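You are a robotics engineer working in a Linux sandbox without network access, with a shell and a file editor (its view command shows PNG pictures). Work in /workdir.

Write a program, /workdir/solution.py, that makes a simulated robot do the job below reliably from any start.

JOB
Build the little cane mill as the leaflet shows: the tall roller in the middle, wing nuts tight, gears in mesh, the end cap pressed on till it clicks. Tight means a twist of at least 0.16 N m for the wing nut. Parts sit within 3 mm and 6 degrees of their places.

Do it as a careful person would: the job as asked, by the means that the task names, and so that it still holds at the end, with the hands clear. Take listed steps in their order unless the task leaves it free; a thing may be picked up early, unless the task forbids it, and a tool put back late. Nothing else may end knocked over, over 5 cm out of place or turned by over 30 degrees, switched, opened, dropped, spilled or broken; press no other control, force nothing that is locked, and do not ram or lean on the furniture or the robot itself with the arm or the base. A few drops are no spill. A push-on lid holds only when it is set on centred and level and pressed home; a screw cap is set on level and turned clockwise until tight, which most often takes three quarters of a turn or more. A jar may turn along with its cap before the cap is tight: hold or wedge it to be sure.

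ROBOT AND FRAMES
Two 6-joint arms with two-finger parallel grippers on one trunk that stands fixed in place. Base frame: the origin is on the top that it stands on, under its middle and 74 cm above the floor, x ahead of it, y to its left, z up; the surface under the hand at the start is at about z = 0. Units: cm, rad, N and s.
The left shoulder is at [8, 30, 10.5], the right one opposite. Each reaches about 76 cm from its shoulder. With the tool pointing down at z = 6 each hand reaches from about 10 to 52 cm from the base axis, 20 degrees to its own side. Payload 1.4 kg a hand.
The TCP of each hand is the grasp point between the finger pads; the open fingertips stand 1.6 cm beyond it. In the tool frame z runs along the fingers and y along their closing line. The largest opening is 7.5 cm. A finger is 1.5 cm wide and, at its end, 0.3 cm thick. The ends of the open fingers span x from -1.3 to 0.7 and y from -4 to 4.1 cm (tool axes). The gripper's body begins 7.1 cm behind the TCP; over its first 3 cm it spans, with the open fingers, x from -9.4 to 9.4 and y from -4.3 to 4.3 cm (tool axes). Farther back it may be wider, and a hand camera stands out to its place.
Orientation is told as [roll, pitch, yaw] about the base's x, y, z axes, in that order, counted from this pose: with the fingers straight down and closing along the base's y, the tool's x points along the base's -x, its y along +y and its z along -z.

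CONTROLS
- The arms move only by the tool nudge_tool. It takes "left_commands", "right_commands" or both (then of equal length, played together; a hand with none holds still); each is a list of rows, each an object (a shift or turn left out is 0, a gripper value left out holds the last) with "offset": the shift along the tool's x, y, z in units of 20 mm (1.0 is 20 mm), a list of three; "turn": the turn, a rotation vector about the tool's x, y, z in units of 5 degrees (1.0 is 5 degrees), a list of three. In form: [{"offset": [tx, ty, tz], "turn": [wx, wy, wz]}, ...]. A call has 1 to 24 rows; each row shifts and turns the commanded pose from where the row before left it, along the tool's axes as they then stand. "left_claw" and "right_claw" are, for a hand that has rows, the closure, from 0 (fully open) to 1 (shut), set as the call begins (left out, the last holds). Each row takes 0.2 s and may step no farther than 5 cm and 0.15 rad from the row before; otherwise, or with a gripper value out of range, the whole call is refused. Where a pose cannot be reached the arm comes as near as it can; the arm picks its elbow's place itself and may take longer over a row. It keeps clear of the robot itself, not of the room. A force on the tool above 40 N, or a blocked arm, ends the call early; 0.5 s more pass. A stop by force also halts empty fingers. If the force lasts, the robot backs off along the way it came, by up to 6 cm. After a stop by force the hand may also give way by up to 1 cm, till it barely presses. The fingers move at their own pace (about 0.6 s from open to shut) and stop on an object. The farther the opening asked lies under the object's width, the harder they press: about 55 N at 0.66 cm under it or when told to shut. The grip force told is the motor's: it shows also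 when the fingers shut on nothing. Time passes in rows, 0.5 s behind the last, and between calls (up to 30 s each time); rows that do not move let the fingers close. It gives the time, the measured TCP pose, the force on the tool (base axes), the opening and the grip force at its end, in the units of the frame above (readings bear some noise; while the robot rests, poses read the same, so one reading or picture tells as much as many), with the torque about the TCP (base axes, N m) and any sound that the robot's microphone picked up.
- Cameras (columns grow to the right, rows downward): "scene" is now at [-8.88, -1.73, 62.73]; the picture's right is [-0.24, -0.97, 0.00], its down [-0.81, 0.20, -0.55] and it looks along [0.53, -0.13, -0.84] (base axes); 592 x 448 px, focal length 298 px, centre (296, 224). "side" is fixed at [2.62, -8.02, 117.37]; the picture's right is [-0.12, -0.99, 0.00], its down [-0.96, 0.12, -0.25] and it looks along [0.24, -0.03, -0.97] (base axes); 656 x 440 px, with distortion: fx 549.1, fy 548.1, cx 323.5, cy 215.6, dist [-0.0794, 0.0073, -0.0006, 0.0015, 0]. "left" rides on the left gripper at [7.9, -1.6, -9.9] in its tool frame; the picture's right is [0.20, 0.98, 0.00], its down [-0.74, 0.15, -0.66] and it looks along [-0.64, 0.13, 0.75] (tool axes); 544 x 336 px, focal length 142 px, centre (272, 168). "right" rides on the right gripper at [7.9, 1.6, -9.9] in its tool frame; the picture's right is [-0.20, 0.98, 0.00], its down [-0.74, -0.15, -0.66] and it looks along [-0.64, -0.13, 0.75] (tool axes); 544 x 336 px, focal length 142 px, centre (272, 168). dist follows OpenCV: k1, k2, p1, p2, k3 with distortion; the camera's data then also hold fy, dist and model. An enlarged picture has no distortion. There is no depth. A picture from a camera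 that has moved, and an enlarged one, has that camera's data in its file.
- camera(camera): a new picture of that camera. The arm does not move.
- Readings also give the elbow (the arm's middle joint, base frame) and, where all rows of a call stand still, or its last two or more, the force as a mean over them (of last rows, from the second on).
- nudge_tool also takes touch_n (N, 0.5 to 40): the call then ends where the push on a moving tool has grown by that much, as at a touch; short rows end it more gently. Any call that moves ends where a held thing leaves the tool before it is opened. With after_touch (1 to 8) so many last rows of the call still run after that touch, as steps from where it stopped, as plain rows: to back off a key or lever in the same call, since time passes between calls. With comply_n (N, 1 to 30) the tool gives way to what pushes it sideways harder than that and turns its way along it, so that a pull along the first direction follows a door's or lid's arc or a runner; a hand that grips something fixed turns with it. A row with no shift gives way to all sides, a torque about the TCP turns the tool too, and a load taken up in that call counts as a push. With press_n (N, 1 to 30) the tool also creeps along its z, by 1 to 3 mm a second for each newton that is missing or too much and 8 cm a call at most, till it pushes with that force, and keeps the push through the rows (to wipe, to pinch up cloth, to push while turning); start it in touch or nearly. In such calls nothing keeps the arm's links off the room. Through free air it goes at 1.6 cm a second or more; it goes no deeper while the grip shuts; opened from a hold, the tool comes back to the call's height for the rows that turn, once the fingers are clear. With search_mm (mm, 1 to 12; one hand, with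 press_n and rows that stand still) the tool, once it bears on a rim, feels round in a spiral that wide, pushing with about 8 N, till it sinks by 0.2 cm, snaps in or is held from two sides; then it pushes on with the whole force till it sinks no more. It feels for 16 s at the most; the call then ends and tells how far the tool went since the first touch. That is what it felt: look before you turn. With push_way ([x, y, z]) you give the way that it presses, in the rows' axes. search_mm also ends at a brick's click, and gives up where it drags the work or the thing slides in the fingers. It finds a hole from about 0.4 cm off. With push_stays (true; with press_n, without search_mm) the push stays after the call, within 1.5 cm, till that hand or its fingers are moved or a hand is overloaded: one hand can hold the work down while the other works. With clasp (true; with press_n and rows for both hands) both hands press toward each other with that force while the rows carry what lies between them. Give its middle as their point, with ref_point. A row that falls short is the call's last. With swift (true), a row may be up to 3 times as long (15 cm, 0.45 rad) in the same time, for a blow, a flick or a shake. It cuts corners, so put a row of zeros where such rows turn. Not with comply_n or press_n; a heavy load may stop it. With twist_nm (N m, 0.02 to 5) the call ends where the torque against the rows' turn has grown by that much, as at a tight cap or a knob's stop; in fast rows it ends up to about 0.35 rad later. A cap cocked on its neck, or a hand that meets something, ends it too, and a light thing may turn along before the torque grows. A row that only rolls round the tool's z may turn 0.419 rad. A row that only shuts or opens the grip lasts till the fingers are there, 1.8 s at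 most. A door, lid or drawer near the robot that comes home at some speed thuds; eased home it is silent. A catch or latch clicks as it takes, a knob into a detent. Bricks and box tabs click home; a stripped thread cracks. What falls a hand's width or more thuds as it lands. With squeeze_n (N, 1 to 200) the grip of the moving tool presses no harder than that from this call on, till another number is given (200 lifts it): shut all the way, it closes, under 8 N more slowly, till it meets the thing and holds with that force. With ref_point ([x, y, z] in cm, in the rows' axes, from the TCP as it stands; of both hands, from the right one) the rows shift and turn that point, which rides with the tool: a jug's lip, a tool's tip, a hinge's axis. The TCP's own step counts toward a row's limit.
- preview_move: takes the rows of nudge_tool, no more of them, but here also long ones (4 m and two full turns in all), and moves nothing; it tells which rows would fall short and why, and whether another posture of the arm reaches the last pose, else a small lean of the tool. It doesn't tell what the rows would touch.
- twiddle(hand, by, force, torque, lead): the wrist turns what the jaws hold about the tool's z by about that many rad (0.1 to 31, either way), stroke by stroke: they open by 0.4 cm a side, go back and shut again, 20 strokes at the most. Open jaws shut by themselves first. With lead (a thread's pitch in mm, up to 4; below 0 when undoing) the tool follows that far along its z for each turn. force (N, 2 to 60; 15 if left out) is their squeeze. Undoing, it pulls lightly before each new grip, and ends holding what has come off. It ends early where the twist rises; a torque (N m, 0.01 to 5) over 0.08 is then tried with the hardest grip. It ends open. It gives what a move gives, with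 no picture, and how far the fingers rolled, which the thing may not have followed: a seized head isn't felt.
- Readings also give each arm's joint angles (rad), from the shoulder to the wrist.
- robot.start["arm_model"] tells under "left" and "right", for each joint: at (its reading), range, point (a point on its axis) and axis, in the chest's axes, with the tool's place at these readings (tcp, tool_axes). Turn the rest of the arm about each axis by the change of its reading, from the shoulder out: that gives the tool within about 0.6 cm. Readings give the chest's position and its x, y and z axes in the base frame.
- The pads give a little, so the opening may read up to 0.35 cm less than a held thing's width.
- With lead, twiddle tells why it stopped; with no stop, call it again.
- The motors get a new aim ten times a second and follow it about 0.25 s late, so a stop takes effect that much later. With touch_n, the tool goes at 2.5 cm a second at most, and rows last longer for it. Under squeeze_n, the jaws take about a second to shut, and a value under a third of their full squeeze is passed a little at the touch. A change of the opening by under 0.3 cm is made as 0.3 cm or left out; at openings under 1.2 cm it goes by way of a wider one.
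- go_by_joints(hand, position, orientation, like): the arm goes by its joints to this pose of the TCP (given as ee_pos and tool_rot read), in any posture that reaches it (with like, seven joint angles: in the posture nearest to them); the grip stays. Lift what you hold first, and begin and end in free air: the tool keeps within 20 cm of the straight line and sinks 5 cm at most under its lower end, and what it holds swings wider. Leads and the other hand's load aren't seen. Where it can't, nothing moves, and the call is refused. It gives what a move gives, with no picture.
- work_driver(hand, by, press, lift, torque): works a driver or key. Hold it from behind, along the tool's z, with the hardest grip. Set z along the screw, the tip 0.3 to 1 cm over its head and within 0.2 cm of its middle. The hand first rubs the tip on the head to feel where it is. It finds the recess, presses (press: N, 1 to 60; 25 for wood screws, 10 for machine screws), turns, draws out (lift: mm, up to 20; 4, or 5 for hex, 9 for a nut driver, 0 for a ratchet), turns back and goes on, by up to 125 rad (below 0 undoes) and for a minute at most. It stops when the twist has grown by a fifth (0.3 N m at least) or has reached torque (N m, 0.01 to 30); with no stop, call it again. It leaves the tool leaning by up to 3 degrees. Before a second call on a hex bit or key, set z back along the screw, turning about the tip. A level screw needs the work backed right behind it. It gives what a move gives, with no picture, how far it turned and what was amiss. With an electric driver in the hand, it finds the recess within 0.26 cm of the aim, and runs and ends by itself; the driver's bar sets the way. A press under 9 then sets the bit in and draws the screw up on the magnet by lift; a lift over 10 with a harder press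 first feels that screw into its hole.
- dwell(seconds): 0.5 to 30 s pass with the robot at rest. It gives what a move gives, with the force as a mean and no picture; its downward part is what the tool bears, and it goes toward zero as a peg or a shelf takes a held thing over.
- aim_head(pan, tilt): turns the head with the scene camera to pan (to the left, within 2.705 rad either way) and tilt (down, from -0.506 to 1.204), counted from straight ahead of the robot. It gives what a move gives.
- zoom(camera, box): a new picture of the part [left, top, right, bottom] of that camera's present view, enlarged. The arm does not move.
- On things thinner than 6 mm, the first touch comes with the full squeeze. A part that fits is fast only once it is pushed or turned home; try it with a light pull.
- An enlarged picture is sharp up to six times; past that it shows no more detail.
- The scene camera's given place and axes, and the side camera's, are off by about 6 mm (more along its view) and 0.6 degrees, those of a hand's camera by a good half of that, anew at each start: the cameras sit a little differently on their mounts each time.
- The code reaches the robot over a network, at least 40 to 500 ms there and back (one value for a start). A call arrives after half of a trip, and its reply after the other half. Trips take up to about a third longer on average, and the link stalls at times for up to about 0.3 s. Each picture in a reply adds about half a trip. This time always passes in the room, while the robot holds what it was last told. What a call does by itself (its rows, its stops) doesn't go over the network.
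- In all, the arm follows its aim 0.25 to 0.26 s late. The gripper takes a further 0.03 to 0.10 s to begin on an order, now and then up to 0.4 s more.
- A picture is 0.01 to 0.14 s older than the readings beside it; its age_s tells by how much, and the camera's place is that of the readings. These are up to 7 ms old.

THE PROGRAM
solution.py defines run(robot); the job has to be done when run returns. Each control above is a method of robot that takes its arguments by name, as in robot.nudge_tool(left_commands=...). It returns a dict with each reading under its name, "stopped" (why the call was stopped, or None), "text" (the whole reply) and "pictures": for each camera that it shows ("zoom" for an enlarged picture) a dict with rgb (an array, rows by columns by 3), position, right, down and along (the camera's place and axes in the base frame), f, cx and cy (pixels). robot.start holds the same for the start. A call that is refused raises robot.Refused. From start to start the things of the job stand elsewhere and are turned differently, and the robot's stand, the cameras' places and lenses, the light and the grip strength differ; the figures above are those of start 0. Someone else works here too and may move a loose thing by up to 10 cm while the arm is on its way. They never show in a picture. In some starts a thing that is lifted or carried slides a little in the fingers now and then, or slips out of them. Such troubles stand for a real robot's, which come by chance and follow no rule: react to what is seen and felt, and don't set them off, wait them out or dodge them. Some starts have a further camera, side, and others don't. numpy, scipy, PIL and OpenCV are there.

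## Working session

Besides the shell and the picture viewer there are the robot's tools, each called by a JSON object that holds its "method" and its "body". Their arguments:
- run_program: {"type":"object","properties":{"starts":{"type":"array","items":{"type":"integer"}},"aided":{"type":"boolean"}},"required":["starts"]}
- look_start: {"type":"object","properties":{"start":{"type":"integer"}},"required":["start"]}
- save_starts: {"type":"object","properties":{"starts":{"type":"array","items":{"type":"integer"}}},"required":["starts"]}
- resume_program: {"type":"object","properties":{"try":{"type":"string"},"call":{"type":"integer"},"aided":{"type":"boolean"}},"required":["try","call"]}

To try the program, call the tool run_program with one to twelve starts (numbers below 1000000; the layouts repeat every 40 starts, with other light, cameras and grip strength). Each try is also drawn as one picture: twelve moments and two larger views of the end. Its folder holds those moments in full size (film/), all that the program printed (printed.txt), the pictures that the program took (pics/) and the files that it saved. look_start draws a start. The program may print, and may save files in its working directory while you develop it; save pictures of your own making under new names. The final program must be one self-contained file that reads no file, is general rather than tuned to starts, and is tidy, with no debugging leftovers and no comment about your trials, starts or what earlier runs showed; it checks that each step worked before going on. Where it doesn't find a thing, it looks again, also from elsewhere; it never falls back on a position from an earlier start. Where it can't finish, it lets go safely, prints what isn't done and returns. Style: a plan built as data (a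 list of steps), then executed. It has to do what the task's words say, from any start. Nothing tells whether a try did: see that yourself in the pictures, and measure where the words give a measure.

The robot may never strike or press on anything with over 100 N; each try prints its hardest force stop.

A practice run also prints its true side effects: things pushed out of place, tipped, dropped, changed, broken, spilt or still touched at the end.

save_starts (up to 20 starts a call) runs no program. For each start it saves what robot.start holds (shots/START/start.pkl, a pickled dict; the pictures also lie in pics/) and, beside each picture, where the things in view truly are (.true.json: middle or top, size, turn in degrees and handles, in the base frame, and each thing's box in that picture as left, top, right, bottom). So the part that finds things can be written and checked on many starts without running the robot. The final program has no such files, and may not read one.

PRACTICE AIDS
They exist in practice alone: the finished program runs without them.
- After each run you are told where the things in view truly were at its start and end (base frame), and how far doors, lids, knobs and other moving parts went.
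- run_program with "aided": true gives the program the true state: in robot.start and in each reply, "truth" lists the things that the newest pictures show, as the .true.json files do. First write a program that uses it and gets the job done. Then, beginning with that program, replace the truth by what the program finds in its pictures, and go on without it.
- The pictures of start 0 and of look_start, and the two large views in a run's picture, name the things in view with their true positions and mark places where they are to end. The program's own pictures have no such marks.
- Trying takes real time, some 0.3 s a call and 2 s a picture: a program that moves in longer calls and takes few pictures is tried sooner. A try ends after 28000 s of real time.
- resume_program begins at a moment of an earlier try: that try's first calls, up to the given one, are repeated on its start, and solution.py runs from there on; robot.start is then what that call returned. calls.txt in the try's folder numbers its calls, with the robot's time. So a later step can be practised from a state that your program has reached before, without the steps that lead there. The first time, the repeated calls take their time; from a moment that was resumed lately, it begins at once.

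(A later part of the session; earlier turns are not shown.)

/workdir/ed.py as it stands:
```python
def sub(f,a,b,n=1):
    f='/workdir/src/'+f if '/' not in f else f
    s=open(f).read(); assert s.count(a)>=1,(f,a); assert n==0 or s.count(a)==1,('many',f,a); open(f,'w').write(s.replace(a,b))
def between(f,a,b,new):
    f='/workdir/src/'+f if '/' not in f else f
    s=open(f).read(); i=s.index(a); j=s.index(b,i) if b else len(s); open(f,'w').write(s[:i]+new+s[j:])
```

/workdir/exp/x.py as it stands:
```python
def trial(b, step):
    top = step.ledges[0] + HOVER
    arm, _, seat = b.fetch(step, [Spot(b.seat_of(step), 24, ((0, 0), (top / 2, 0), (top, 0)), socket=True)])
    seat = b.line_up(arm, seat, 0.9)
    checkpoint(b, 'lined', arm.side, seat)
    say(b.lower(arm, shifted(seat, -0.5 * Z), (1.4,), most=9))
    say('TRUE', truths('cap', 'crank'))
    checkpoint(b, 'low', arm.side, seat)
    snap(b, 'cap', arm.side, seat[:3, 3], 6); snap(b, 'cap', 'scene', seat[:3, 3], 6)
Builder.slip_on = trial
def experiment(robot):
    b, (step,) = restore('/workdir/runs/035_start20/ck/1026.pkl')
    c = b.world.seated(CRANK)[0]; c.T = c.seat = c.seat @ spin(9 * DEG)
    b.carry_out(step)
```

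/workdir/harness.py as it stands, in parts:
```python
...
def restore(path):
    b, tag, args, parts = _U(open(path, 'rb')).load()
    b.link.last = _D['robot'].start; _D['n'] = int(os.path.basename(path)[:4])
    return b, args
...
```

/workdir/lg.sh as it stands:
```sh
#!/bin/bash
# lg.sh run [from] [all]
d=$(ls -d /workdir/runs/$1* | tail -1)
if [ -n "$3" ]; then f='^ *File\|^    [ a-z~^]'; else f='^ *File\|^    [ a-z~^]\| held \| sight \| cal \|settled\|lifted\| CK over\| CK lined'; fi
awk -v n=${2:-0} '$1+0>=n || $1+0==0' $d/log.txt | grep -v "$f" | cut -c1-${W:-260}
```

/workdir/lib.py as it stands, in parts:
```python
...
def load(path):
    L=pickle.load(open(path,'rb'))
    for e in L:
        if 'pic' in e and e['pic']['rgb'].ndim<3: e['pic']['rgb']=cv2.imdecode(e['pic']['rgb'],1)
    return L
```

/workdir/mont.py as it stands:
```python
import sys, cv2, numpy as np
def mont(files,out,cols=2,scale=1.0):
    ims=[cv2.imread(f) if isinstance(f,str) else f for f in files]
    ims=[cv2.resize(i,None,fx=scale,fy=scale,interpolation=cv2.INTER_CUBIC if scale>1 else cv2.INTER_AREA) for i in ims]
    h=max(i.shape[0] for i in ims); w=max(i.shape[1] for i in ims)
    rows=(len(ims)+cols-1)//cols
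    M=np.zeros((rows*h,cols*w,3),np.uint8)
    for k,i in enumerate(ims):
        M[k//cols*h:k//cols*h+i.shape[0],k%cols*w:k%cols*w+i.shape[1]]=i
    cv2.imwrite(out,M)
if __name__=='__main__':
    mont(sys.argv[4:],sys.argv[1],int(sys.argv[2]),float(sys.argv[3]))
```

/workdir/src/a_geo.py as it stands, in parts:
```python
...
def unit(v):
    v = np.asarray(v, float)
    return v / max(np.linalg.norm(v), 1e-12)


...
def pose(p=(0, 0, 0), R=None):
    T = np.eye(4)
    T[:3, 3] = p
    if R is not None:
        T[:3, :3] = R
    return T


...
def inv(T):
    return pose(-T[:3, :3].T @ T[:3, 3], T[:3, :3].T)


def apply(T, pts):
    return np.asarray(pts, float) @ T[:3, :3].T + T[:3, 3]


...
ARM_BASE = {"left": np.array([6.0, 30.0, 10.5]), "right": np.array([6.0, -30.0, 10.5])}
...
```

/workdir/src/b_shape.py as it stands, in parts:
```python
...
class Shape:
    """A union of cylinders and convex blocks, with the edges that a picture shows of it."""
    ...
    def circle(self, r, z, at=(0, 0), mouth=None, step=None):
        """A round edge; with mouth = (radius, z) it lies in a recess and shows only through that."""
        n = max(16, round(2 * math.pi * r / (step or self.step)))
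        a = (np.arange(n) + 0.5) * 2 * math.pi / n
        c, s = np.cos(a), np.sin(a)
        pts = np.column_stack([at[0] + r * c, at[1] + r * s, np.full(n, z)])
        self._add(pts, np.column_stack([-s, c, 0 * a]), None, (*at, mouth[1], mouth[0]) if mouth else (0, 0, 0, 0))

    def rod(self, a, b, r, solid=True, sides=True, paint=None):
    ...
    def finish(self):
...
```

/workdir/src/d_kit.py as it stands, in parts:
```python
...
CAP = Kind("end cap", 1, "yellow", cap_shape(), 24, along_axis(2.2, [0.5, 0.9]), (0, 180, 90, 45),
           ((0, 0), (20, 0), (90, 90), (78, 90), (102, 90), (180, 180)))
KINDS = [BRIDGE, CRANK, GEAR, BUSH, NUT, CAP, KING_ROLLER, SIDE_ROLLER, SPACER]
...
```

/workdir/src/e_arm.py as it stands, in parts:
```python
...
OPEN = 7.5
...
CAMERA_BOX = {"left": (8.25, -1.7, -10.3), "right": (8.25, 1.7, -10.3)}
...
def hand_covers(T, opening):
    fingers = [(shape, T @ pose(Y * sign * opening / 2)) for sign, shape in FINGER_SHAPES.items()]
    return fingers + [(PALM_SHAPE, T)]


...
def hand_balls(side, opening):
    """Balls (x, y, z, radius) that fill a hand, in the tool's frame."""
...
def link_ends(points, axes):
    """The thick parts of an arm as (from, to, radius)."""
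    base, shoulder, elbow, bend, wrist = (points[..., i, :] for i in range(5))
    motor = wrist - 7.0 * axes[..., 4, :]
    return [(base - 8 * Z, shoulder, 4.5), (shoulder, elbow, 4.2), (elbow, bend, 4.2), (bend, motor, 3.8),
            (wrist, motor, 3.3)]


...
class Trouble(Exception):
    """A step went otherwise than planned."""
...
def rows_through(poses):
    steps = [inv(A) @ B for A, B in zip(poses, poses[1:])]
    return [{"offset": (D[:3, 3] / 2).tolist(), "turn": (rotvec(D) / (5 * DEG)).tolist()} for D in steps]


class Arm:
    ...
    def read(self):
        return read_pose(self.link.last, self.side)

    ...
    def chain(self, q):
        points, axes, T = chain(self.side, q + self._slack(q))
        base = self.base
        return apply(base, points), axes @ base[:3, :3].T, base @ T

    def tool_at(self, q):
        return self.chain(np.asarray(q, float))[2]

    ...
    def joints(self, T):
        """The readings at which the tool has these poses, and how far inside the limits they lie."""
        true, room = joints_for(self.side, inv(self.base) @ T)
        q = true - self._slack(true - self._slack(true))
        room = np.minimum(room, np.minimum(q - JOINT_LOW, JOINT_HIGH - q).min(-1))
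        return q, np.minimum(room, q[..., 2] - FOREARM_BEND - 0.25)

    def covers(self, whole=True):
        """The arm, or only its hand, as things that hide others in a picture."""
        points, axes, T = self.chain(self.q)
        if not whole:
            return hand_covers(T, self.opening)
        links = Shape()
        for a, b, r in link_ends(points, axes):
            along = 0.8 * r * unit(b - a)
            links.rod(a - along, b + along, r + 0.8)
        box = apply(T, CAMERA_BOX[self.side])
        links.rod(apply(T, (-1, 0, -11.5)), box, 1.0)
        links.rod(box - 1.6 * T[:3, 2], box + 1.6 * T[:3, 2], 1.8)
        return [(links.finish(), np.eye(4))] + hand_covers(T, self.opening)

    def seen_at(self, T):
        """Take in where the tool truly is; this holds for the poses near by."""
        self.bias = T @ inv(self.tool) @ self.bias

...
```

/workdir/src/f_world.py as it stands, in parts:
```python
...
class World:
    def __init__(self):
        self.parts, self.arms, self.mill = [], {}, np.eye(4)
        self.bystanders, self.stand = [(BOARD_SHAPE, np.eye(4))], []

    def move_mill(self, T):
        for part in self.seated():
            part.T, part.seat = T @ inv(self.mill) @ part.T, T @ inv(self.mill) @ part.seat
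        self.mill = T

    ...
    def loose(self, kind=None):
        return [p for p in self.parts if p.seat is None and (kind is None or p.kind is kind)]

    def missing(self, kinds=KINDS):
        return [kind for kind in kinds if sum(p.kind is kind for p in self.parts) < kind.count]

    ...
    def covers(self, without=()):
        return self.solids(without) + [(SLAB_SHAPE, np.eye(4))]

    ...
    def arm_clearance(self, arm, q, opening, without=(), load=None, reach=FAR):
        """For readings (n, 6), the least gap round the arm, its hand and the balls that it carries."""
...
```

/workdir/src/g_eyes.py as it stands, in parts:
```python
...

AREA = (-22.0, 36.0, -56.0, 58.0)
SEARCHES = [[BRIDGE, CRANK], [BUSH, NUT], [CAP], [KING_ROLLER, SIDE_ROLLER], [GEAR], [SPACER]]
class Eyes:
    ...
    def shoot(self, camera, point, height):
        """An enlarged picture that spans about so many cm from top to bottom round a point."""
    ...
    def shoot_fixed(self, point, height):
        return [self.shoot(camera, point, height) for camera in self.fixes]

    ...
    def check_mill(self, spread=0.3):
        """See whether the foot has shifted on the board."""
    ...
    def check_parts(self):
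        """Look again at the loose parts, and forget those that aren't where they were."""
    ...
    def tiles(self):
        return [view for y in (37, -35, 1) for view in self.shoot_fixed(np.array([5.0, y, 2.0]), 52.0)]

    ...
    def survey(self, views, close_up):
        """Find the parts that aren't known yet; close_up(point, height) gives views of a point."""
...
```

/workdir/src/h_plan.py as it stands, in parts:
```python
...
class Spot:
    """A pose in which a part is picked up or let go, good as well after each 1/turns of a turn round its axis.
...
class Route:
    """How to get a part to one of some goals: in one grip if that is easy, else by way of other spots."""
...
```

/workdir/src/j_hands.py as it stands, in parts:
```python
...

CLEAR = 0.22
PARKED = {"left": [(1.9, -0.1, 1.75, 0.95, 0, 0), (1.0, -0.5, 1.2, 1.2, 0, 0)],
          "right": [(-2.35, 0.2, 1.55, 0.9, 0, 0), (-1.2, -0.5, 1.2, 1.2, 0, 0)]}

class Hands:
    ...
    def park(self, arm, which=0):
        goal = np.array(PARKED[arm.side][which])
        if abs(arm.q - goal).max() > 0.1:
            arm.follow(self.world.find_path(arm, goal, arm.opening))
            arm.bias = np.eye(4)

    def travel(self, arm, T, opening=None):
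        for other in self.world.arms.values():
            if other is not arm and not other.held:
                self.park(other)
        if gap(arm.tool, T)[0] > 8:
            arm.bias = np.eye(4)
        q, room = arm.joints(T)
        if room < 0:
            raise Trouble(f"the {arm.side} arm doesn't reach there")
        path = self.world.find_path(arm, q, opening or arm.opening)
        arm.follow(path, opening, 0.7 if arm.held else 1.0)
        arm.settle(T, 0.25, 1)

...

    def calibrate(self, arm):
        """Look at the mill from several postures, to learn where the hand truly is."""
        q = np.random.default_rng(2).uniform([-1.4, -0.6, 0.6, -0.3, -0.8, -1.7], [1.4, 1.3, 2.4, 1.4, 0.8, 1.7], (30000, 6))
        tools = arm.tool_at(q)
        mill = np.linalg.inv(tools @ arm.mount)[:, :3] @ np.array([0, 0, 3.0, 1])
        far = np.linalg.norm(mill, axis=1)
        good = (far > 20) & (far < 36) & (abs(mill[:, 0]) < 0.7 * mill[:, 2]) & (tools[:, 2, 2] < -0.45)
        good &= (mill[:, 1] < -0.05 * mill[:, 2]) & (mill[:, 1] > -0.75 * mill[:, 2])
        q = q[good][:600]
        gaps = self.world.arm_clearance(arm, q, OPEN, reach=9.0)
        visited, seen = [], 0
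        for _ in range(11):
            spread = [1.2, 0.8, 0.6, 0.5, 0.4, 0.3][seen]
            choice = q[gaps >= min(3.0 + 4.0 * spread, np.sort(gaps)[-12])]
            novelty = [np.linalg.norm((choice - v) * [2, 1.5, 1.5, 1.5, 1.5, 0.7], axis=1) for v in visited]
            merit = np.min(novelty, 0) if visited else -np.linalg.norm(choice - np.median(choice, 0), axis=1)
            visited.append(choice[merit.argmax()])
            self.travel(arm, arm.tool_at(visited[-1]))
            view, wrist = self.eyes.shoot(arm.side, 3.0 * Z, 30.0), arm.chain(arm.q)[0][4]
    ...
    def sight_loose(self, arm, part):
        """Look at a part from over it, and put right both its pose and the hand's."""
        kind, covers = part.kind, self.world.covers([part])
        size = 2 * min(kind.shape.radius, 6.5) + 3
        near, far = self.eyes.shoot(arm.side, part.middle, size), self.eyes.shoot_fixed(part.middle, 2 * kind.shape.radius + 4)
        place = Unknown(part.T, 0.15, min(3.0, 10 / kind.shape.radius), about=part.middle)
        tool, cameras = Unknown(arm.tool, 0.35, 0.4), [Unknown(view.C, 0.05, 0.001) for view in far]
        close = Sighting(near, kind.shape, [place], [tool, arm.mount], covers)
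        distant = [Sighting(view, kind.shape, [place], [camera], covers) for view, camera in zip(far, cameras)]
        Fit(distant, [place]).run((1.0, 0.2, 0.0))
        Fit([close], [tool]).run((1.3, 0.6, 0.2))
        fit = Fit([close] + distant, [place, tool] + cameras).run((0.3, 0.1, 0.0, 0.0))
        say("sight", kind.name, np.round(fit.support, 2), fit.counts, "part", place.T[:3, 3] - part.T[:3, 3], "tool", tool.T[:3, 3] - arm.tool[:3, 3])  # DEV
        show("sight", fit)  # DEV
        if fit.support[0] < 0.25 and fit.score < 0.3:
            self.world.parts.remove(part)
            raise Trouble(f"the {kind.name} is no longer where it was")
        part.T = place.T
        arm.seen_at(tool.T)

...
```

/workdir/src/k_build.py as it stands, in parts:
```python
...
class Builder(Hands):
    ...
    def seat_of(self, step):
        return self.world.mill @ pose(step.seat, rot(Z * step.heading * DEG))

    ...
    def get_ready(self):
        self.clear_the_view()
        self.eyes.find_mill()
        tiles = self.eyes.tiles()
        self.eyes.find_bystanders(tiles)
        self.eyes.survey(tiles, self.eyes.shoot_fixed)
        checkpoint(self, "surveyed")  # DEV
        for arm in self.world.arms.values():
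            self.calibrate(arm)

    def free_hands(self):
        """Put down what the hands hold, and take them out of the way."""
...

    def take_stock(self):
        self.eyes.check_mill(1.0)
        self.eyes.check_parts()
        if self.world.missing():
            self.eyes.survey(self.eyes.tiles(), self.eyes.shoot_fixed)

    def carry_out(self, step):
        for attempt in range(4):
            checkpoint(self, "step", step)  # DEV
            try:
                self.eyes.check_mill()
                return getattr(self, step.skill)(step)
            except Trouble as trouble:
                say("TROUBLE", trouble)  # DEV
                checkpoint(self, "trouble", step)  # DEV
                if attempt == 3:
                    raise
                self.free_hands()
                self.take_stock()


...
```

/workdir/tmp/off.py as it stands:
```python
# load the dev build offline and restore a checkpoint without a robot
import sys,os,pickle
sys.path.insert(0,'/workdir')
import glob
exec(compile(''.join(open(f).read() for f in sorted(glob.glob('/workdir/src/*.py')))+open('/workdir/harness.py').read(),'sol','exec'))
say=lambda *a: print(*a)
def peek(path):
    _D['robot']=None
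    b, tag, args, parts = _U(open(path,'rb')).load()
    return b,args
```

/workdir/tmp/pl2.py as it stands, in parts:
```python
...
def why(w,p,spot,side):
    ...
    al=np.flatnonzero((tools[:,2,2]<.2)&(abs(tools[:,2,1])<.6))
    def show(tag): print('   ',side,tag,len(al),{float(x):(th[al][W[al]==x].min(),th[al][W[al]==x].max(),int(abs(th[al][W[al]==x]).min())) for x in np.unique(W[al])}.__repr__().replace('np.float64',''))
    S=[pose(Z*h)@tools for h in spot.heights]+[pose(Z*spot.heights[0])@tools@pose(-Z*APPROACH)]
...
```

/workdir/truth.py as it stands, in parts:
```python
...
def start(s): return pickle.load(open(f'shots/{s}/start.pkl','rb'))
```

```bash
cd /workdir && W=200 ./lg.sh 036 0 all | tail -70
```

```text
1026    0 CK step set on the end cap
1028    1 mill 0.68 [220, 87] [-0.04  0.05 -0.  ] -0.07
1028    2 route set on the end cap right 2.5 [-15.19 -35.3   -0.52] tilt 1 w 2.2 lean 21 [0.   0.5  2.15]
1033    8 sight end cap [0.09 0.   0.  ] [258, 0, 0] part [ 0.02 -0.02  0.03] tool [-0.06  0.17 -0.17]
1033    8 TROUBLE the end cap is no longer where it was
1033    8 CK trouble set on the end cap
1038   13 mill 0.65 [244, 161] [-0.04  0.05 -0.  ] -0.05
1046   18    [ 23.6 -27.8   0. ] end cap score 0.20 worth 1.6 [ 24.51 -28.47   0.24] 96
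1046   18 CK step set on the end cap
1048   20 mill 0.66 [244, 161] [-0.04  0.04 -0.  ] -0.05
1048   20 TROUBLE no end cap is in sight
1048   20 CK trouble set on the end cap
1050   21 mill 0.66 [244, 161] [-0.04  0.04 -0.  ] -0.05
1058   26    [ 23.6 -27.8   0. ] end cap score 0.22 worth 1.9 [ 24.66 -28.55   0.06] 84
1058   26 CK step set on the end cap
1060   27 mill 0.66 [244, 161] [-0.04  0.04 -0.  ] -0.05
1060   27 TROUBLE no end cap is in sight
1060   27 CK trouble set on the end cap
1062   28 mill 0.66 [244, 161] [-0.04  0.04 -0.  ] -0.05
1070   33    [ 23.6 -27.8   0. ] end cap score 0.20 worth 1.7 [ 24.51 -28.47   0.24] 96
1070   33 CK step set on the end cap
1072   35 mill 0.66 [244, 161] [-0.04  0.04 -0.  ] -0.05
1072   35 TROUBLE no end cap is in sight
1072   35 CK trouble set on the end cap
1072   35 Traceback (most recent call last):
<run_path>.Trouble: no end cap is in sight

1072   35 END
```

```bash
cd /workdir && ls runs/036_start20/dbg runs/036_start20/pics | head -60 | tr '\n' ' '; python3 mont.py tmp/a.png 3 0.7 $(ls runs/036_start20/pics/*.png | sed -n '3,4p;8,13p') runs/036_start20/dbg/1033_sight.jpg
```

```text
runs/036_start20/dbg: 1033_sight.jpg  runs/036_start20/pics: 1104_scene.json 1104_scene.png 1105_zoom.json 1105_zoom.png 1106_zoom.json 1106_zoom.png 1109_zoom.json 1109_zoom.png 1110_zoom.json 1110_zoom.png 1111_zoom.json 1111_zoom.png 1115_zoom.json 1115_zoom.png 1116_zoom.json 1116_zoom.png 1117_zoom.json 1117_zoom.png 1118_zoom.json 1118_zoom.png 1119_zoom.json 1119_zoom.png 1120_zoom.json 1120_zoom.png 1121_zoom.json 1121_zoom.png 1122_zoom.json 1122_zoom.png 1123_zoom.json 1123_zoom.png 1124_zoom.json 1124_zoom.png 1125_zoom.json 1125_zoom.png 1126_zoom.json 1126_zoom.png 1127_zoom.json 1127_zoom.png 1128_zoom.json 1128_zoom.png 1129_zoom.json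 1129_zoom.png 1130_zoom.json 1130_zoom.png 1131_zoom.json 1131_zoom.png 1132_zoom.json 1132_zoom.png 1133_zoom.json 1133_zoom.png 1134_zoom.json 1134_zoom.png 1135_zoom.json 1135_zoom.png 1136_zoom.json 1136_zoom.png 
```

View /workdir/tmp/a.png

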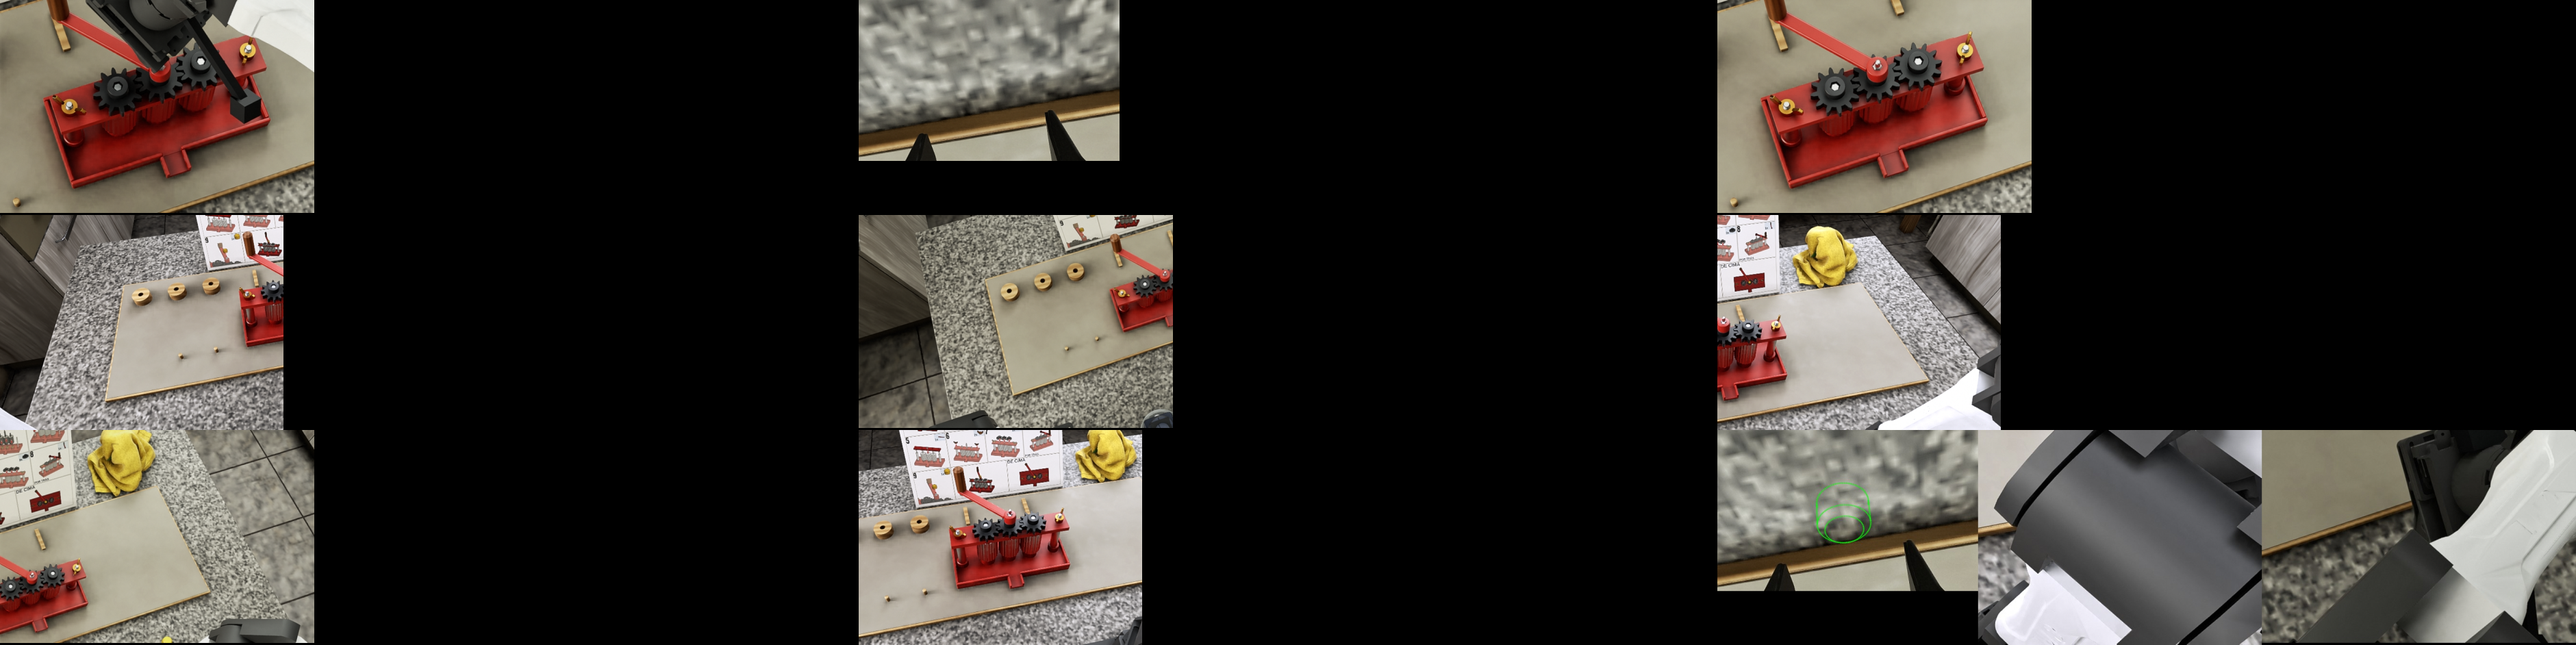

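```bash
cd /workdir && python3 - <<'E'
from ed import *
sub('g_eyes.py',"AREA = (-22.0, 36.0, -56.0, 58.0)","AREA = (-28.0, 36.0, -56.0, 58.0)")
sub('g_eyes.py',"return [view for y in (37, -35, 1) for view in self.shoot_fixed(np.array([5.0, y, 2.0]), 52.0)]",
 "return [view for x in (-10.0, 14.0) for y in (37, -35, 1) for view in self.shoot_fixed(np.array([x, y, 2.0]), 48.0)]")
between('e_arm.py',"    def covers(self, whole=True):","    def seen_at",'''    def covers(self, whole=True):
        """The arm, or only what its own camera may see of it, as things that hide others in a picture."""
        points, axes, T = self.chain(self.q)
        links = Shape()
        for a, b, r in link_ends(points, axes)[:None if whole else 2]:
            along = 0.8 * r * unit(b - a)
            links.rod(a - along, b + along, r + 0.8)
        if whole:
            box = apply(T, CAMERA_BOX[self.side])
            links.rod(apply(T, (-1, 0, -11.5)), box, 1.0)
            links.rod(box - 1.6 * T[:3, 2], box + 1.6 * T[:3, 2], 1.8)
        return [(links.finish(), np.eye(4))] + hand_covers(T, self.opening)

''')
between('j_hands.py',"    def calibrate(self, arm):","        visited, seen = [], 0",'''    def viewpoints(self, arm, point):
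        """Postures in which the hand's camera has a point before it, and the room round the arm in each."""
        q = np.random.default_rng(2).uniform([-2.2, -0.6, 0.6, -0.3, -0.8, -1.7], [2.2, 1.3, 2.4, 1.4, 0.8, 1.7], (45000, 6))
        tools = arm.tool_at(q)
        seen = np.linalg.inv(tools @ arm.mount)[:, :3] @ np.r_[point, 1]
        far = np.linalg.norm(seen, axis=1)
        good = (far > 20) & (far < 36) & (abs(seen[:, 0]) < 0.7 * seen[:, 2]) & (tools[:, 2, 2] < -0.45)
        q = q[good & (seen[:, 1] < -0.05 * seen[:, 2]) & (seen[:, 1] > -0.75 * seen[:, 2])][:600]
        return q, self.world.arm_clearance(arm, q, OPEN, reach=9.0) if len(q) else np.zeros(0)

    def look_down_on(self, point):
        """Take a hand to where its camera has a steep, clear view of a point. Returns that arm, or None."""
        options = []
        for arm in self.world.arms.values():
            q, gaps = self.viewpoints(arm, point)
            for posture, eye in zip(q[gaps > 4], (arm.tool_at(q[gaps > 4]) @ arm.mount)[:, :3, 3]):
                options.append((unit(eye - point)[2] - 0.01 * np.linalg.norm(eye - point), arm, posture))
        if not options:
            return None
        _, arm, posture = max(options, key=lambda option: option[0])
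        self.travel(arm, arm.tool_at(posture))
        return arm

    def search(self, kinds):
        """Look for the parts that are missing: past the arms in two places, then, for these kinds, with the hands' cameras."""
        eyes, world = self.eyes, self.world
        for which in (0, 1):
            if world.missing():
                for arm in world.arms.values():
                    self.park(arm, which)
                eyes.survey(eyes.tiles(), eyes.shoot_fixed)
        for point in [part.middle * (1, 1, 0) for part in world.lost[-1:]] + list(LOOKOUTS):
            arm = self.look_down_on(point) if world.missing(kinds) else None
            if arm:
                eyes.survey([eyes.shoot(arm.side, point, 38.0)], lambda *span: [eyes.shoot(arm.side, *span)] + eyes.shoot_fixed(*span))

    def calibrate(self, arm):
        """Look at the mill from several postures, to learn where the hand truly is."""
        q, gaps = self.viewpoints(arm, 3.0 * Z)
''')
sub('j_hands.py',"CLEAR = 0.22\n","CLEAR = 0.22\nLOOKOUTS = np.array([(x, y, 0.0) for x in (-14, 14) for y in (-36, -14, 14, 36)])\n")
sub('j_hands.py',"            self.world.parts.remove(part)\n            raise Trouble(f\"the {kind.name} is no","            self.world.lose(part)\n            raise Trouble(f\"the {kind.name} is no")
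sub('j_hands.py',"            self.world.parts.remove(part)\n            raise Trouble(f\"the {part.kind.name} slipped","            self.world.lose(part)\n            raise Trouble(f\"the {part.kind.name} slipped")
sub('g_eyes.py',"self.world.parts.remove(part)","self.world.lose(part)")
sub('f_world.py',"self.parts, self.arms, self.mill = [], {}, np.eye(4)","self.parts, self.lost, self.arms, self.mill = [], [], {}, np.eye(4)")
sub('f_world.py',"    def move_mill(self, T):","""    def lose(self, part):
        self.parts.remove(part)
        self.lost.append(part)

    def move_mill(self, T):""")
between('k_build.py',"    def take_stock(self):","    def carry_out",'''    def take_stock(self, step):
        self.eyes.check_mill(1.0)
        self.eyes.check_parts()
        self.search([step.kind])

''')
sub('k_build.py',"self.take_stock()","self.take_stock(step)")
sub('k_build.py',"""            self.calibrate(arm)
""","""            self.calibrate(arm)
        self.search(KINDS)
""")
sub('j_hands.py',"""            if other is not arm and not other.held:
                self.park(other)""","""            if other is not arm and not other.held:
                self.park(other)""")
E
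sed -i 's/    c = b.world.seated(CRANK)/    b.world.lost = []; c = b.world.seated(CRANK)/' exp/x.py; python3 build.py dev exp/x.py
```

```text
2524 lines
```

{"method": "resume_program", "body": {"try": "035_start20", "call": 1026, "aided": true}}

```text
start 20: the program ran to its end; ended at 1460 s after 107 calls; force stops 0; side effects: none; picture: runs/037_start20/film.png
truly, at the start (base frame, cm): bronze bush middle [32.7, 28.1, 2.4], turned -125.0 degrees; side roller middle [49.1, 31.4, 7.1], turned -27.0 degrees; iron gear middle [46.1, -37.2, 2.4], turned -40.0 degrees; bronze bush middle [22.7, 15.7, 2.4], turned 103.0 degrees; king roller middle [46.5, 8.0, 8.9], turned -90.0 degrees; iron gear middle [49.1, -50.8, 2.4], turned 175.0 degrees; bronze bush middle [22.8, 24.3, 2.4], turned -6.0 degrees; side roller middle [46.5, 17.0, 7.2], turned -90.0 degrees; iron gear middle [33.9, -55.4, 2.4], turned -62.0 degrees; spacer tube middle [27.0, 16.0, 5.0], turned -90.0 degrees; spacer tube middle [27.0, 8.0, 5.0], turned -90.0 degrees; bridge plate middle [47.5, -12.0, 2.5], turned -90.0 degrees; mill crank middle [32.9, -37.8, 4.7], turned 100.0 degrees; wing nut middle [17.1, -27.1, 1.1], turned -118.0 degrees; wing nut middle [25.2, -57.4, 1.1], turned 36.0 degrees; end cap middle [17.3, -47.3, 0.8], turned 128.0 degrees
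truly, at the end (base frame, cm): side roller middle [32.5, -16.9, 8.5], turned -72.0 degrees; iron gear middle [32.6, -11.9, 13.5], turned 49.0 degrees; king roller middle [32.6, -11.9, 10.2], turned -81.0 degrees; iron gear middle [32.6, -6.9, 13.5], turned -127.0 degrees; side roller middle [32.6, -6.9, 8.5], turned -120.0 degrees; iron gear middle [32.5, -16.9, 13.5], turned 51.0 degrees; spacer tube middle [32.4, -1.2, 7.5], turned -120.0 degrees; spacer tube middle [32.6, -22.7, 7.5], turned -132.0 degrees; bridge plate middle [32.5, -11.9, 11.8], turned -90.0 degrees; mill crank middle [37.9, -7.6, 17.9], turned 39.0 degrees; wing nut middle [32.5, -1.2, 13.3], turned -136.0 degrees; wing nut middle [32.5, -22.8, 13.3], turned 144.0 degrees; end cap middle [11.9, -40.1, 0.8], turned 138.0 degrees; mill foot middle [31.3, -12.0, 7.7], turned -90.0 degrees; mill board middle [36.5, -12.0, 1.7], turned -90.0 degrees
```

```bash
cd /workdir && W=200 ./lg.sh 037 0 all | tail -70
```

```text
1026    0 CK step set on the end cap
1028    1 mill 0.68 [220, 87] [-0.04  0.05 -0.  ] -0.07
1028    2 route set on the end cap right 2.5 [-15.19 -35.3   -0.52] tilt 1 w 2.2 lean 21 [0.   0.5  2.15]
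1033    7 sight end cap [0.1 0.  0. ] [259, 0, 0] part [ 0.03 -0.03  0.03] tool [-0.09  0.21 -0.15]
1033    7 TROUBLE the end cap is no longer where it was
1033    7 CK trouble set on the end cap
1038   13 mill 0.66 [244, 161] [-0.04  0.05 -0.  ] -0.05
1052   21    [ 23.6 -27.8   0. ] end cap score 0.20 worth 1.6 [ 24.51 -28.47   0.25] 95
1068   34    [ 23.6 -27.8   0. ] end cap score 0.21 worth 1.9 [ 24.52 -28.45   0.31] 83
1075   42    [-20.5 -28.1   0. ] end cap score 0.67 worth 10.3 [-20.48 -28.08  -0.42] 1
1075   42 CK step set on the end cap
1077   44 mill 0.66 [244, 161] [-0.03  0.04 -0.  ] -0.05
1077   44 route set on the end cap right 3.3 [-20.48 -28.08  -0.42] tilt 1 w 2.2 lean 31 [ 0.   -0.45  1.91]
1082   48 sight end cap [0.64 0.   0.  ] [209, 0, 0] part [-0.01  0.    0.02] tool [ 0.06  0.03 -0.08]
1087   51 at grip None [ 0.04 -0.06 -2.13] open 4.00/4.00 [-0.9, -0.1, 1.8]
1088   51 gripped 0.00 of 2.20 39.6 [-0.9, -1.5, -0.8]
1090   53 TROUBLE the grip on the end cap missed
1090   53 CK trouble set on the end cap
1094   57 mill 0.66 [244, 161] [-0.04  0.05 -0.  ] -0.05
1096   58    still end cap 0.86 [0, 21] [-0.05  0.06 -0.03]
1096   58 CK step set on the end cap
1098   60 mill 0.66 [244, 161] [-0.04  0.04 -0.  ] -0.05
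1098   60 route set on the end cap right 3.3 [-20.49 -28.08  -0.4 ] tilt 1 w 2.2 lean 31 [ 0.   -0.45  1.91]
1103   64 sight end cap [0.63 0.   0.  ] [210, 0, 0] part [0.01 0.01 0.02] tool [-0.02 -0.03 -0.08]
1108   67 at grip None [ 0.07  0.05 -1.92] open 4.00/4.00 [-0.1, 0.4, 1.4]
1109   68 gripped 0.00 of 2.20 40.4 [-0.5, 1.3, 0.7]
1111   69 TROUBLE the grip on the end cap missed
1111   69 CK trouble set on the end cap
1115   72 mill 0.66 [244, 161] [-0.04  0.05  0.  ] -0.05
1117   74    still end cap 0.86 [0, 14] [-0.05  0.05 -0.03]
1117   74 CK step set on the end cap
1119   75 mill 0.66 [244, 161] [-0.04  0.04 -0.  ] -0.05
1119   75 route set on the end cap right 3.2 [-20.49 -28.08  -0.39] tilt 1 w 2.2 lean 31 [ 0.   -0.45  1.91]
1124   80 sight end cap [0.65 0.   0.  ] [211, 0, 0] part [0.   0.   0.01] tool [-0.   -0.02 -0.07]
1130   84 at grip None [-0.02  0.   -1.91] open 4.00/4.00 [-0.6, -0.6, 0.2]
1131   84 gripped 0.00 of 2.20 40.6 [-0.3, 0.9, -0.5]
1133   86 TROUBLE the grip on the end cap missed
1133   86 CK trouble set on the end cap
1133   86 Traceback (most recent call last):
<run_path>.Trouble: the grip on the end cap missed

1133   86 END
```

```bash
cd /workdir && grep -n '^108[3-8]' runs/037_start20/moves.txt | cut -c1-700; cat > tmp/t9.py <<'E'
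exec(open('tmp/off.py').read())
b,(step,)=peek('runs/037_start20/ck/1075.pkl')
w=b.world; part=w.loose(CAP)[0]
r=Route(w,part,[Spot(b.seat_of(step), 24, ((0, 0), (1, 0), (2, 0)), socket=True)]); arm=r.arm
for back in (4,2,0):
    T=r.start@r.grip@pose(-Z*back); q,room=arm.joints(T); P,A,Tt=chain(arm.side,q); print(q,room,Tt[:3,3],Tt[:3,0],Tt[:3,2],'cam',apply(Tt,CAMERA_BOX['right']),'palm',apply(Tt,[(-9.5,4,-5),(-9.5,-4,-5)]).ravel(),w.arm_clearance(arm,q[None],4.0,[part]))
print(P)
E
export OMP_NUM_THREADS=1 OPENBLAS_NUM_THREADS=1; python3 tmp/t9.py
```

```text
13:1083 nudge_tool {'right_commands': 1} | 
14:1084 nudge_tool {'right_commands': 1} | 
15:1085 nudge_tool {'right_commands': 5, 'touch_n': 12} | right hand out of reach, approached as far as the arm can: row 2 (row 2: the arm would meet the robot's body; short by 0.3 cm and 0.0 rad)
16:1086 nudge_tool {'right_commands': 2} | right hand out of reach, approached as far as the arm can: row 1 (row 1: the arm would meet the robot's body; short by 1.1 cm and 0.0 rad)
17:1087 nudge_tool {'right_commands': 2} | right hand out of reach, approached as far as the arm can: row 1 (row 1: the arm would meet the robot's body; short by 1.1 cm and 0.0 rad)
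18:1088 nudge_tool {'right_commands': 1, 'right_claw': 1.0} | 
[-1.71  0.08  2.23  1.24 -0.2   0.27] 0.22103019645500965 [  8.49 -43.48   4.94] [0.38 0.82 0.43] [ 0.25  0.36 -0.9 ] cam [ 10.6  -41.21  17.87] palm [  7.18 -54.85   5.6    0.06 -51.24   5.07] [3.]
[-1.7   0.08  2.31  1.16 -0.2   0.29] 0.30354726266667575 [  9.01 -42.64   3.2 ] [0.38 0.82 0.43] [ 0.25  0.36 -0.9 ] cam [ 11.1  -40.36  16.14] palm [  7.7  -54.     3.86   0.58 -50.4    3.33] [1.91]
[-1.68  0.09  2.38  1.07 -0.21  0.3 ] 0.38998038484641806 [  9.54 -41.79   1.47] [0.38 0.82 0.43] [ 0.25  0.36 -0.9 ] cam [ 11.61 -39.52  14.41] palm [  8.23 -53.16   2.13   1.11 -49.55   1.58] [0.19]
[[  6.   -30.    10.5 ]
 [  5.79 -31.99  10.5 ]
 [  5.52 -34.44  36.78]
 [  3.38 -54.25  21.32]
 [  3.69 -51.36  14.51]
 [  3.69 -51.36  14.51]]
```

```bash
cd /workdir && cat > exp/x.py <<'E'
def experiment(robot):
    b, (step,) = restore('/workdir/runs/035_start20/ck/1026.pkl'); b.world.lost = []
    out = []; rng = np.random.default_rng(0)
    for side, arm in b.world.arms.items():
        b.park(arm)
    for side, arm in b.world.arms.items():
        q0 = arm.q; sg = 1 if side == 'right' else -1
        n = 0
        while n < 260:
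            q = rng.uniform([-2.3, -1.0, 1.5, -0.3, -1.2, -1.9], [2.3, 1.0, 2.95, 1.5, 1.2, 1.9])
            if n % 3 == 0: q[0] = sg * rng.uniform(0.9, 2.1); q[2] = rng.uniform(1.3, 2.6)
            P, A, T = chain(side, q)
            if T[2, 2] > 0 or not 0 < T[2, 3] < 30 or (n % 3 and np.linalg.norm(T[:2, 3] - ARM_BASE[side][:2]) > 14): continue
            far = q.copy(); far[2] -= 0.55; far[1] += 0.1
            if n % 3 == 0: far = q.copy(); far[0] = sg * 0.6
            mid = np.array([far[0], 0, 1.3, .5, 0, 0])
            Q = np.vstack([np.linspace(q0, mid, 5)[1:], np.linspace(mid, far, 3)[1:], np.linspace(far, q, 19)[1:]])
            try: r = robot.preview_move(**{side + '_commands': rows_through([arm.read(), *chain(side, Q)[2]])})
            except robot.Refused as e: r = dict(text='REFUSED ' + str(e))
            out.append((side, Q, r['text'])); n += 1
    pickle.dump(out, open('self.pkl', 'wb'))
E
python3 build.py dev exp/x.py
```

```text
2531 lines
ATTR? pkl
```

{"method": "resume_program", "body": {"try": "035_start20", "call": 1026}}

```text
start 20: the program ran to its end; ended at 1423 s after 522 calls; force stops 0; side effects: none; picture: runs/038_start20/film.png
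truly, at the start (base frame, cm): bronze bush middle [32.7, 28.1, 2.4], turned -125.0 degrees; side roller middle [49.1, 31.4, 7.1], turned -27.0 degrees; iron gear middle [46.1, -37.2, 2.4], turned -40.0 degrees; bronze bush middle [22.7, 15.7, 2.4], turned 103.0 degrees; king roller middle [46.5, 8.0, 8.9], turned -90.0 degrees; iron gear middle [49.1, -50.8, 2.4], turned 175.0 degrees; bronze bush middle [22.8, 24.3, 2.4], turned -6.0 degrees; side roller middle [46.5, 17.0, 7.2], turned -90.0 degrees; iron gear middle [33.9, -55.4, 2.4], turned -62.0 degrees; spacer tube middle [27.0, 16.0, 5.0], turned -90.0 degrees; spacer tube middle [27.0, 8.0, 5.0], turned -90.0 degrees; bridge plate middle [47.5, -12.0, 2.5], turned -90.0 degrees; mill crank middle [32.9, -37.8, 4.7], turned 100.0 degrees; wing nut middle [17.1, -27.1, 1.1], turned -118.0 degrees; wing nut middle [25.2, -57.4, 1.1], turned 36.0 degrees; end cap middle [17.3, -47.3, 0.8], turned 128.0 degrees
truly, at the end (base frame, cm): side roller middle [32.5, -16.9, 8.5], turned -72.0 degrees; iron gear middle [32.6, -11.9, 13.5], turned 49.0 degrees; king roller middle [32.6, -11.9, 10.2], turned -81.0 degrees; iron gear middle [32.6, -6.9, 13.5], turned -127.0 degrees; side roller middle [32.6, -6.9, 8.5], turned -120.0 degrees; iron gear middle [32.5, -16.9, 13.5], turned 51.0 degrees; spacer tube middle [32.4, -1.2, 7.5], turned -120.0 degrees; spacer tube middle [32.6, -22.7, 7.5], turned -132.0 degrees; bridge plate middle [32.5, -11.9, 11.8], turned -90.0 degrees; mill crank middle [37.9, -7.6, 17.9], turned 39.0 degrees; wing nut middle [32.5, -1.2, 13.3], turned -136.0 degrees; wing nut middle [32.5, -22.8, 13.3], turned 144.0 degrees; end cap middle [17.3, -47.3, 0.8], turned 128.0 degrees
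```

```bash
cd /workdir && tail -5 runs/038_start20/log.txt; python3 -c "
import pickle,collections,re
o=pickle.load(open('runs/038_start20/self.pkl','rb'))
c=collections.Counter(re.sub(r'[-\d.]+','#',t)[:330] for s,Q,t in o)
for k,v in c.most_common(8): print(v,k)
"
```

```text
1548  122 END
154 every row is in reach
21 right hand would fall short: row #, #, #, #, #, #, #, #, #, #, #, #, #, #, #, #, #, #, # (row #: the arm would meet the robot's body; short by # cm and # rad; no clear posture reaches the last pose from here)
16 left hand would fall short: row #, #, #, #, #, #, #, #, #, #, #, #, #, #, #, #, #, #, #, #, # (row #: the arm would meet the robot's body; short by # cm and # rad; no clear posture reaches the last pose from here)
15 right hand would fall short: row #, #, #, #, #, #, #, #, #, #, #, #, #, #, #, #, #, #, #, #, # (row #: the arm would meet the robot's body; short by # cm and # rad; no clear posture reaches the last pose from here)
13 left hand would fall short: row #, # (row #: the arm would meet the robot's body; short by # cm and # rad; no clear posture reaches the last pose from here; it does with the tool turned by [#, #, #] rad about the base axes)
11 right hand would fall short: row #, #, #, #, #, #, #, #, #, #, #, #, #, #, #, # (row #: the arm would meet the robot's body; short by # cm and # rad; no clear posture reaches the last pose from here)
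9 left hand would fall short: row #, #, #, #, #, #, #, #, #, #, # (row #: the arm would meet the robot's body; short by # cm and # rad; no clear posture reaches the last pose from here)
9 left hand would fall short: row #, #, #, #, #, #, #, #, #, #, #, #, #, #, #, #, #, #, # (row #: the arm would meet the robot's body; short by # cm and # rad; no clear posture reaches the last pose from here)
```

```bash
cd /workdir && cat > tmp/t9.py <<'E'
exec(open('tmp/off.py').read())
import re
o=pickle.load(open('runs/038_start20/self.pkl','rb'))
F,C=[],[]
for side,Q,t in o:
    m=re.search(r'short: row ([\d, ]+) \(row (\d+): (.*?);',t)
    k=int(m.group(2))-1 if m else len(Q)
    F+=[(side,q) for q in Q[:k]]
    if m and 'body' in m.group(3) and k>6: C.append((side,Q[k]))
def seg(p,a,b):
    s=np.clip((p-a)@(b-a)/((b-a)@(b-a)),0,1); return np.linalg.norm(p-a-s[:,None]*(b-a),axis=1).min()
def feats(side,q):
    P,A,T=chain(side,q); base,sh,el,bend,wr=P[:5]
    H=dict(cam=[CAMERA_BOX[side]],tip=[(0,4,1.6),(0,-4,1.6),(0,0,1.6)],palmB=[(-9,4,-6),(-9,-4,-6),(-9,0,-6)],palmF=[(0,4,-6),(0,-4,-6),(0,0,-6)],motor=[(-4.4,0,z) for z in(-10,-13,-16)])
    H={k:apply(T,v) for k,v in H.items()}; H['fore']=np.linspace(el,bend,6)[2:]; H['w']=np.linspace(bend,wr-7*A[4],3)
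    S=dict(col=(base-10*Z,base-2*Z),sh=(base,sh),up=(sh,el),trunk=(0*Z,10*Z),neck=(np.array([0,0,8.]),np.array([-10,0,70.])))
    return {(h,s):seg(p,*ab) for h,p in H.items() for s,ab in S.items() if not(h in('fore','w') and s=='up')}
fF=[feats(*x) for x in F]; fC=[feats(*x) for x in C]; K=list(fF[0]); aF=np.array([[f[k] for k in K] for f in fF]); aC=np.array([[f[k] for k in K] for f in fC])
print(len(F),len(C)); left=np.ones(len(C),bool); free=np.ones(len(F),bool)
for it in range(9):
    best=max(((( aC[left,j]<th).sum()-0.25*(aF[free,j]<th).sum(),j,th) for j in range(len(K)) for th in np.arange(3,16,.25)))
    s,j,th=best
    if s<=0: break
    print(K[j],th,'explains',(aC[left,j]<th).sum(),'loses',(aF[free,j]<th).sum(),'min free %.1f'%aF[:,j].min()); left&=aC[:,j]>=th; free&=aF[:,j]>=th
print(left.sum())
for i in np.flatnonzero(left)[:14]: print(C[i][0],C[i][1],[(K[j],round(aC[i,j],1)) for j in np.argsort(aC[i])[:3]])
E
export OMP_NUM_THREADS=1 OPENBLAS_NUM_THREADS=1; python3 tmp/t9.py 2>&1 | sed 's/np.float64//g'
```

```text
8465 266
('cam', 'up') 6.25 explains 80 loses 109 min free 4.8
('motor', 'col') 14.5 explains 74 loses 156 min free 7.6
('motor', 'neck') 8.25 explains 26 loses 53 min free 3.7
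('fore', 'trunk') 13.0 explains 9 loses 13 min free 9.4
('tip', 'trunk') 3.25 explains 4 loses 1 min free 2.9
('cam', 'trunk') 7.0 explains 5 loses 7 min free 4.3
('fore', 'neck') 3.0 explains 3 loses 0 min free 3.2
('cam', 'neck') 3.0 explains 3 loses 7 min free 0.9
('w', 'trunk') 5.25 explains 1 loses 0 min free 5.4
61
left [-1.25  0.87  1.53 -0.3   0.86 -1.77] [(('fore', 'neck'), (17.6)), (('fore', 'trunk'), (19.4)), (('cam', 'neck'), (21.4))]
left [-1.01  0.47  2.26  1.32 -0.13 -0.35] [(('tip', 'col'), (6.4)), (('cam', 'up'), (8.2)), (('tip', 'sh'), (9.7))]
left [-0.84 -0.24  2.42  1.35  0.18 -1.48] [(('palmB', 'up'), (7.5)), (('palmB', 'sh'), (7.5)), (('palmF', 'up'), (9.1))]
left [-1.26  0.25  2.41  1.04 -0.9   0.  ] [(('cam', 'up'), (6.3)), (('cam', 'sh'), (7.4)), (('cam', 'col'), (9.8))]
left [-1.57 -0.29  2.21 -0.2   0.07 -1.37] [(('cam', 'neck'), (4.0)), (('palmF', 'neck'), (7.8)), (('motor', 'neck'), (9.5))]
left [1.4  0.74 2.2  1.31 0.07 0.8 ] [(('tip', 'col'), (5.1)), (('tip', 'sh'), (10.0)), (('tip', 'up'), (10.0))]
left [ 1.03 -0.52  2.66  0.93  0.65  1.41] [(('palmF', 'up'), (9.0)), (('palmF', 'sh'), (9.0)), (('palmF', 'col'), (10.1))]
left [ 1.85  0.57  2.19  1.13 -0.83 -0.65] [(('cam', 'up'), (11.3)), (('cam', 'sh'), (11.3)), (('cam', 'col'), (11.9))]
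left [ 1.51  0.67  2.05  1.46 -0.09 -0.05] [(('cam', 'up'), (8.0)), (('tip', 'col'), (9.7)), (('tip', 'sh'), (11.5))]
left [0.89 0.27 2.46 1.11 0.98 1.45] [(('cam', 'col'), (8.5)), (('cam', 'sh'), (11.0)), (('cam', 'up'), (11.0))]
left [ 1.68 -0.16  2.61  0.86  0.65 -0.16] [(('cam', 'up'), (7.3)), (('cam', 'sh'), (7.7)), (('cam', 'col'), (9.4))]
left [1.85 0.16 2.29 1.26 0.29 1.14] [(('tip', 'col'), (8.7)), (('tip', 'sh'), (10.2)), (('tip', 'up'), (10.2))]
left [-1.44  0.46  1.7   0.44 -0.09 -1.3 ] [(('fore', 'neck'), (13.0)), (('cam', 'neck'), (14.8)), (('cam', 'trunk'), (14.9))]
left [-1.01  0.16  2.29  1.34  0.51  1.26] [(('tip', 'col'), (9.8)), (('palmF', 'up'), (9.8)), (('palmF', 'sh'), (9.9))]
```

```bash
cd /workdir && cat >> tmp/t9.py <<'E'
B=hand_balls('right',7.5)
def balls(side,q):
    P,A,T=chain(side,q); b=hand_balls(side,3.0); p=apply(T,b[:,:3]); 
    ex=np.vstack([np.linspace(P[2],P[3],5),np.linspace(P[3],P[4]-7*A[4],3)])
    p=np.vstack([p,ex]); r=np.r_[b[:,3],[3.8]*8]
    if side=='left': p=p*[1,-1,1]
    return p,r
bF=[balls(*x) for x in F]; bC=[balls(*x) for x in C]
pF=np.vstack([p for p,r in bF]); rF=np.hstack([r for p,r in bF])
im=np.full((3*260,4*400,3),255,np.uint8)
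tree=spatial.cKDTree(pF[(pF[:,0]<25)&(pF[:,2]<40)][::2])
for n,(z0,z1) in enumerate([(-9,0),(0,2),(2,4),(4,6),(6,9),(9,12),(12,16),(16,20),(20,25),(25,30),(30,40),(40,60)]):
    o=np.array([n%4*400,n//4*260]); px=lambda p:(o+np.array([200-(p[1]+15)*4.5,150-p[0]*4.5])).astype(int)
    for p,r in zip(pF[(pF[:,2]>z0)&(pF[:,2]<z1)],rF[(pF[:,2]>z0)&(pF[:,2]<z1)]):
        if -22<p[0]<30 and -57<p[1]<27: cv2.circle(im,tuple(px(p)),max(1,int(r*4.5)),(190,230,190),-1)
    for p,r in bC:
        d=tree.query(p)[0]; i=d.argmax()
        if z0<p[i,2]<z1 and -22<p[i,0]<30 and -57<p[i,1]<27: cv2.circle(im,tuple(px(p[i])),2,(0,0,255),-1)
    for c in((6,-30),(0,0)): cv2.drawMarker(im,tuple(px(c)),(255,0,0))
    cv2.putText(im,'%d..%d'%(z0,z1),tuple(o+[5,15]),0,.5,(0,0,0))
cv2.imwrite('tmp/a.png',im)
E
export OMP_NUM_THREADS=1 OPENBLAS_NUM_THREADS=1; python3 tmp/t9.py >/dev/null
```

```text
(no output)
```

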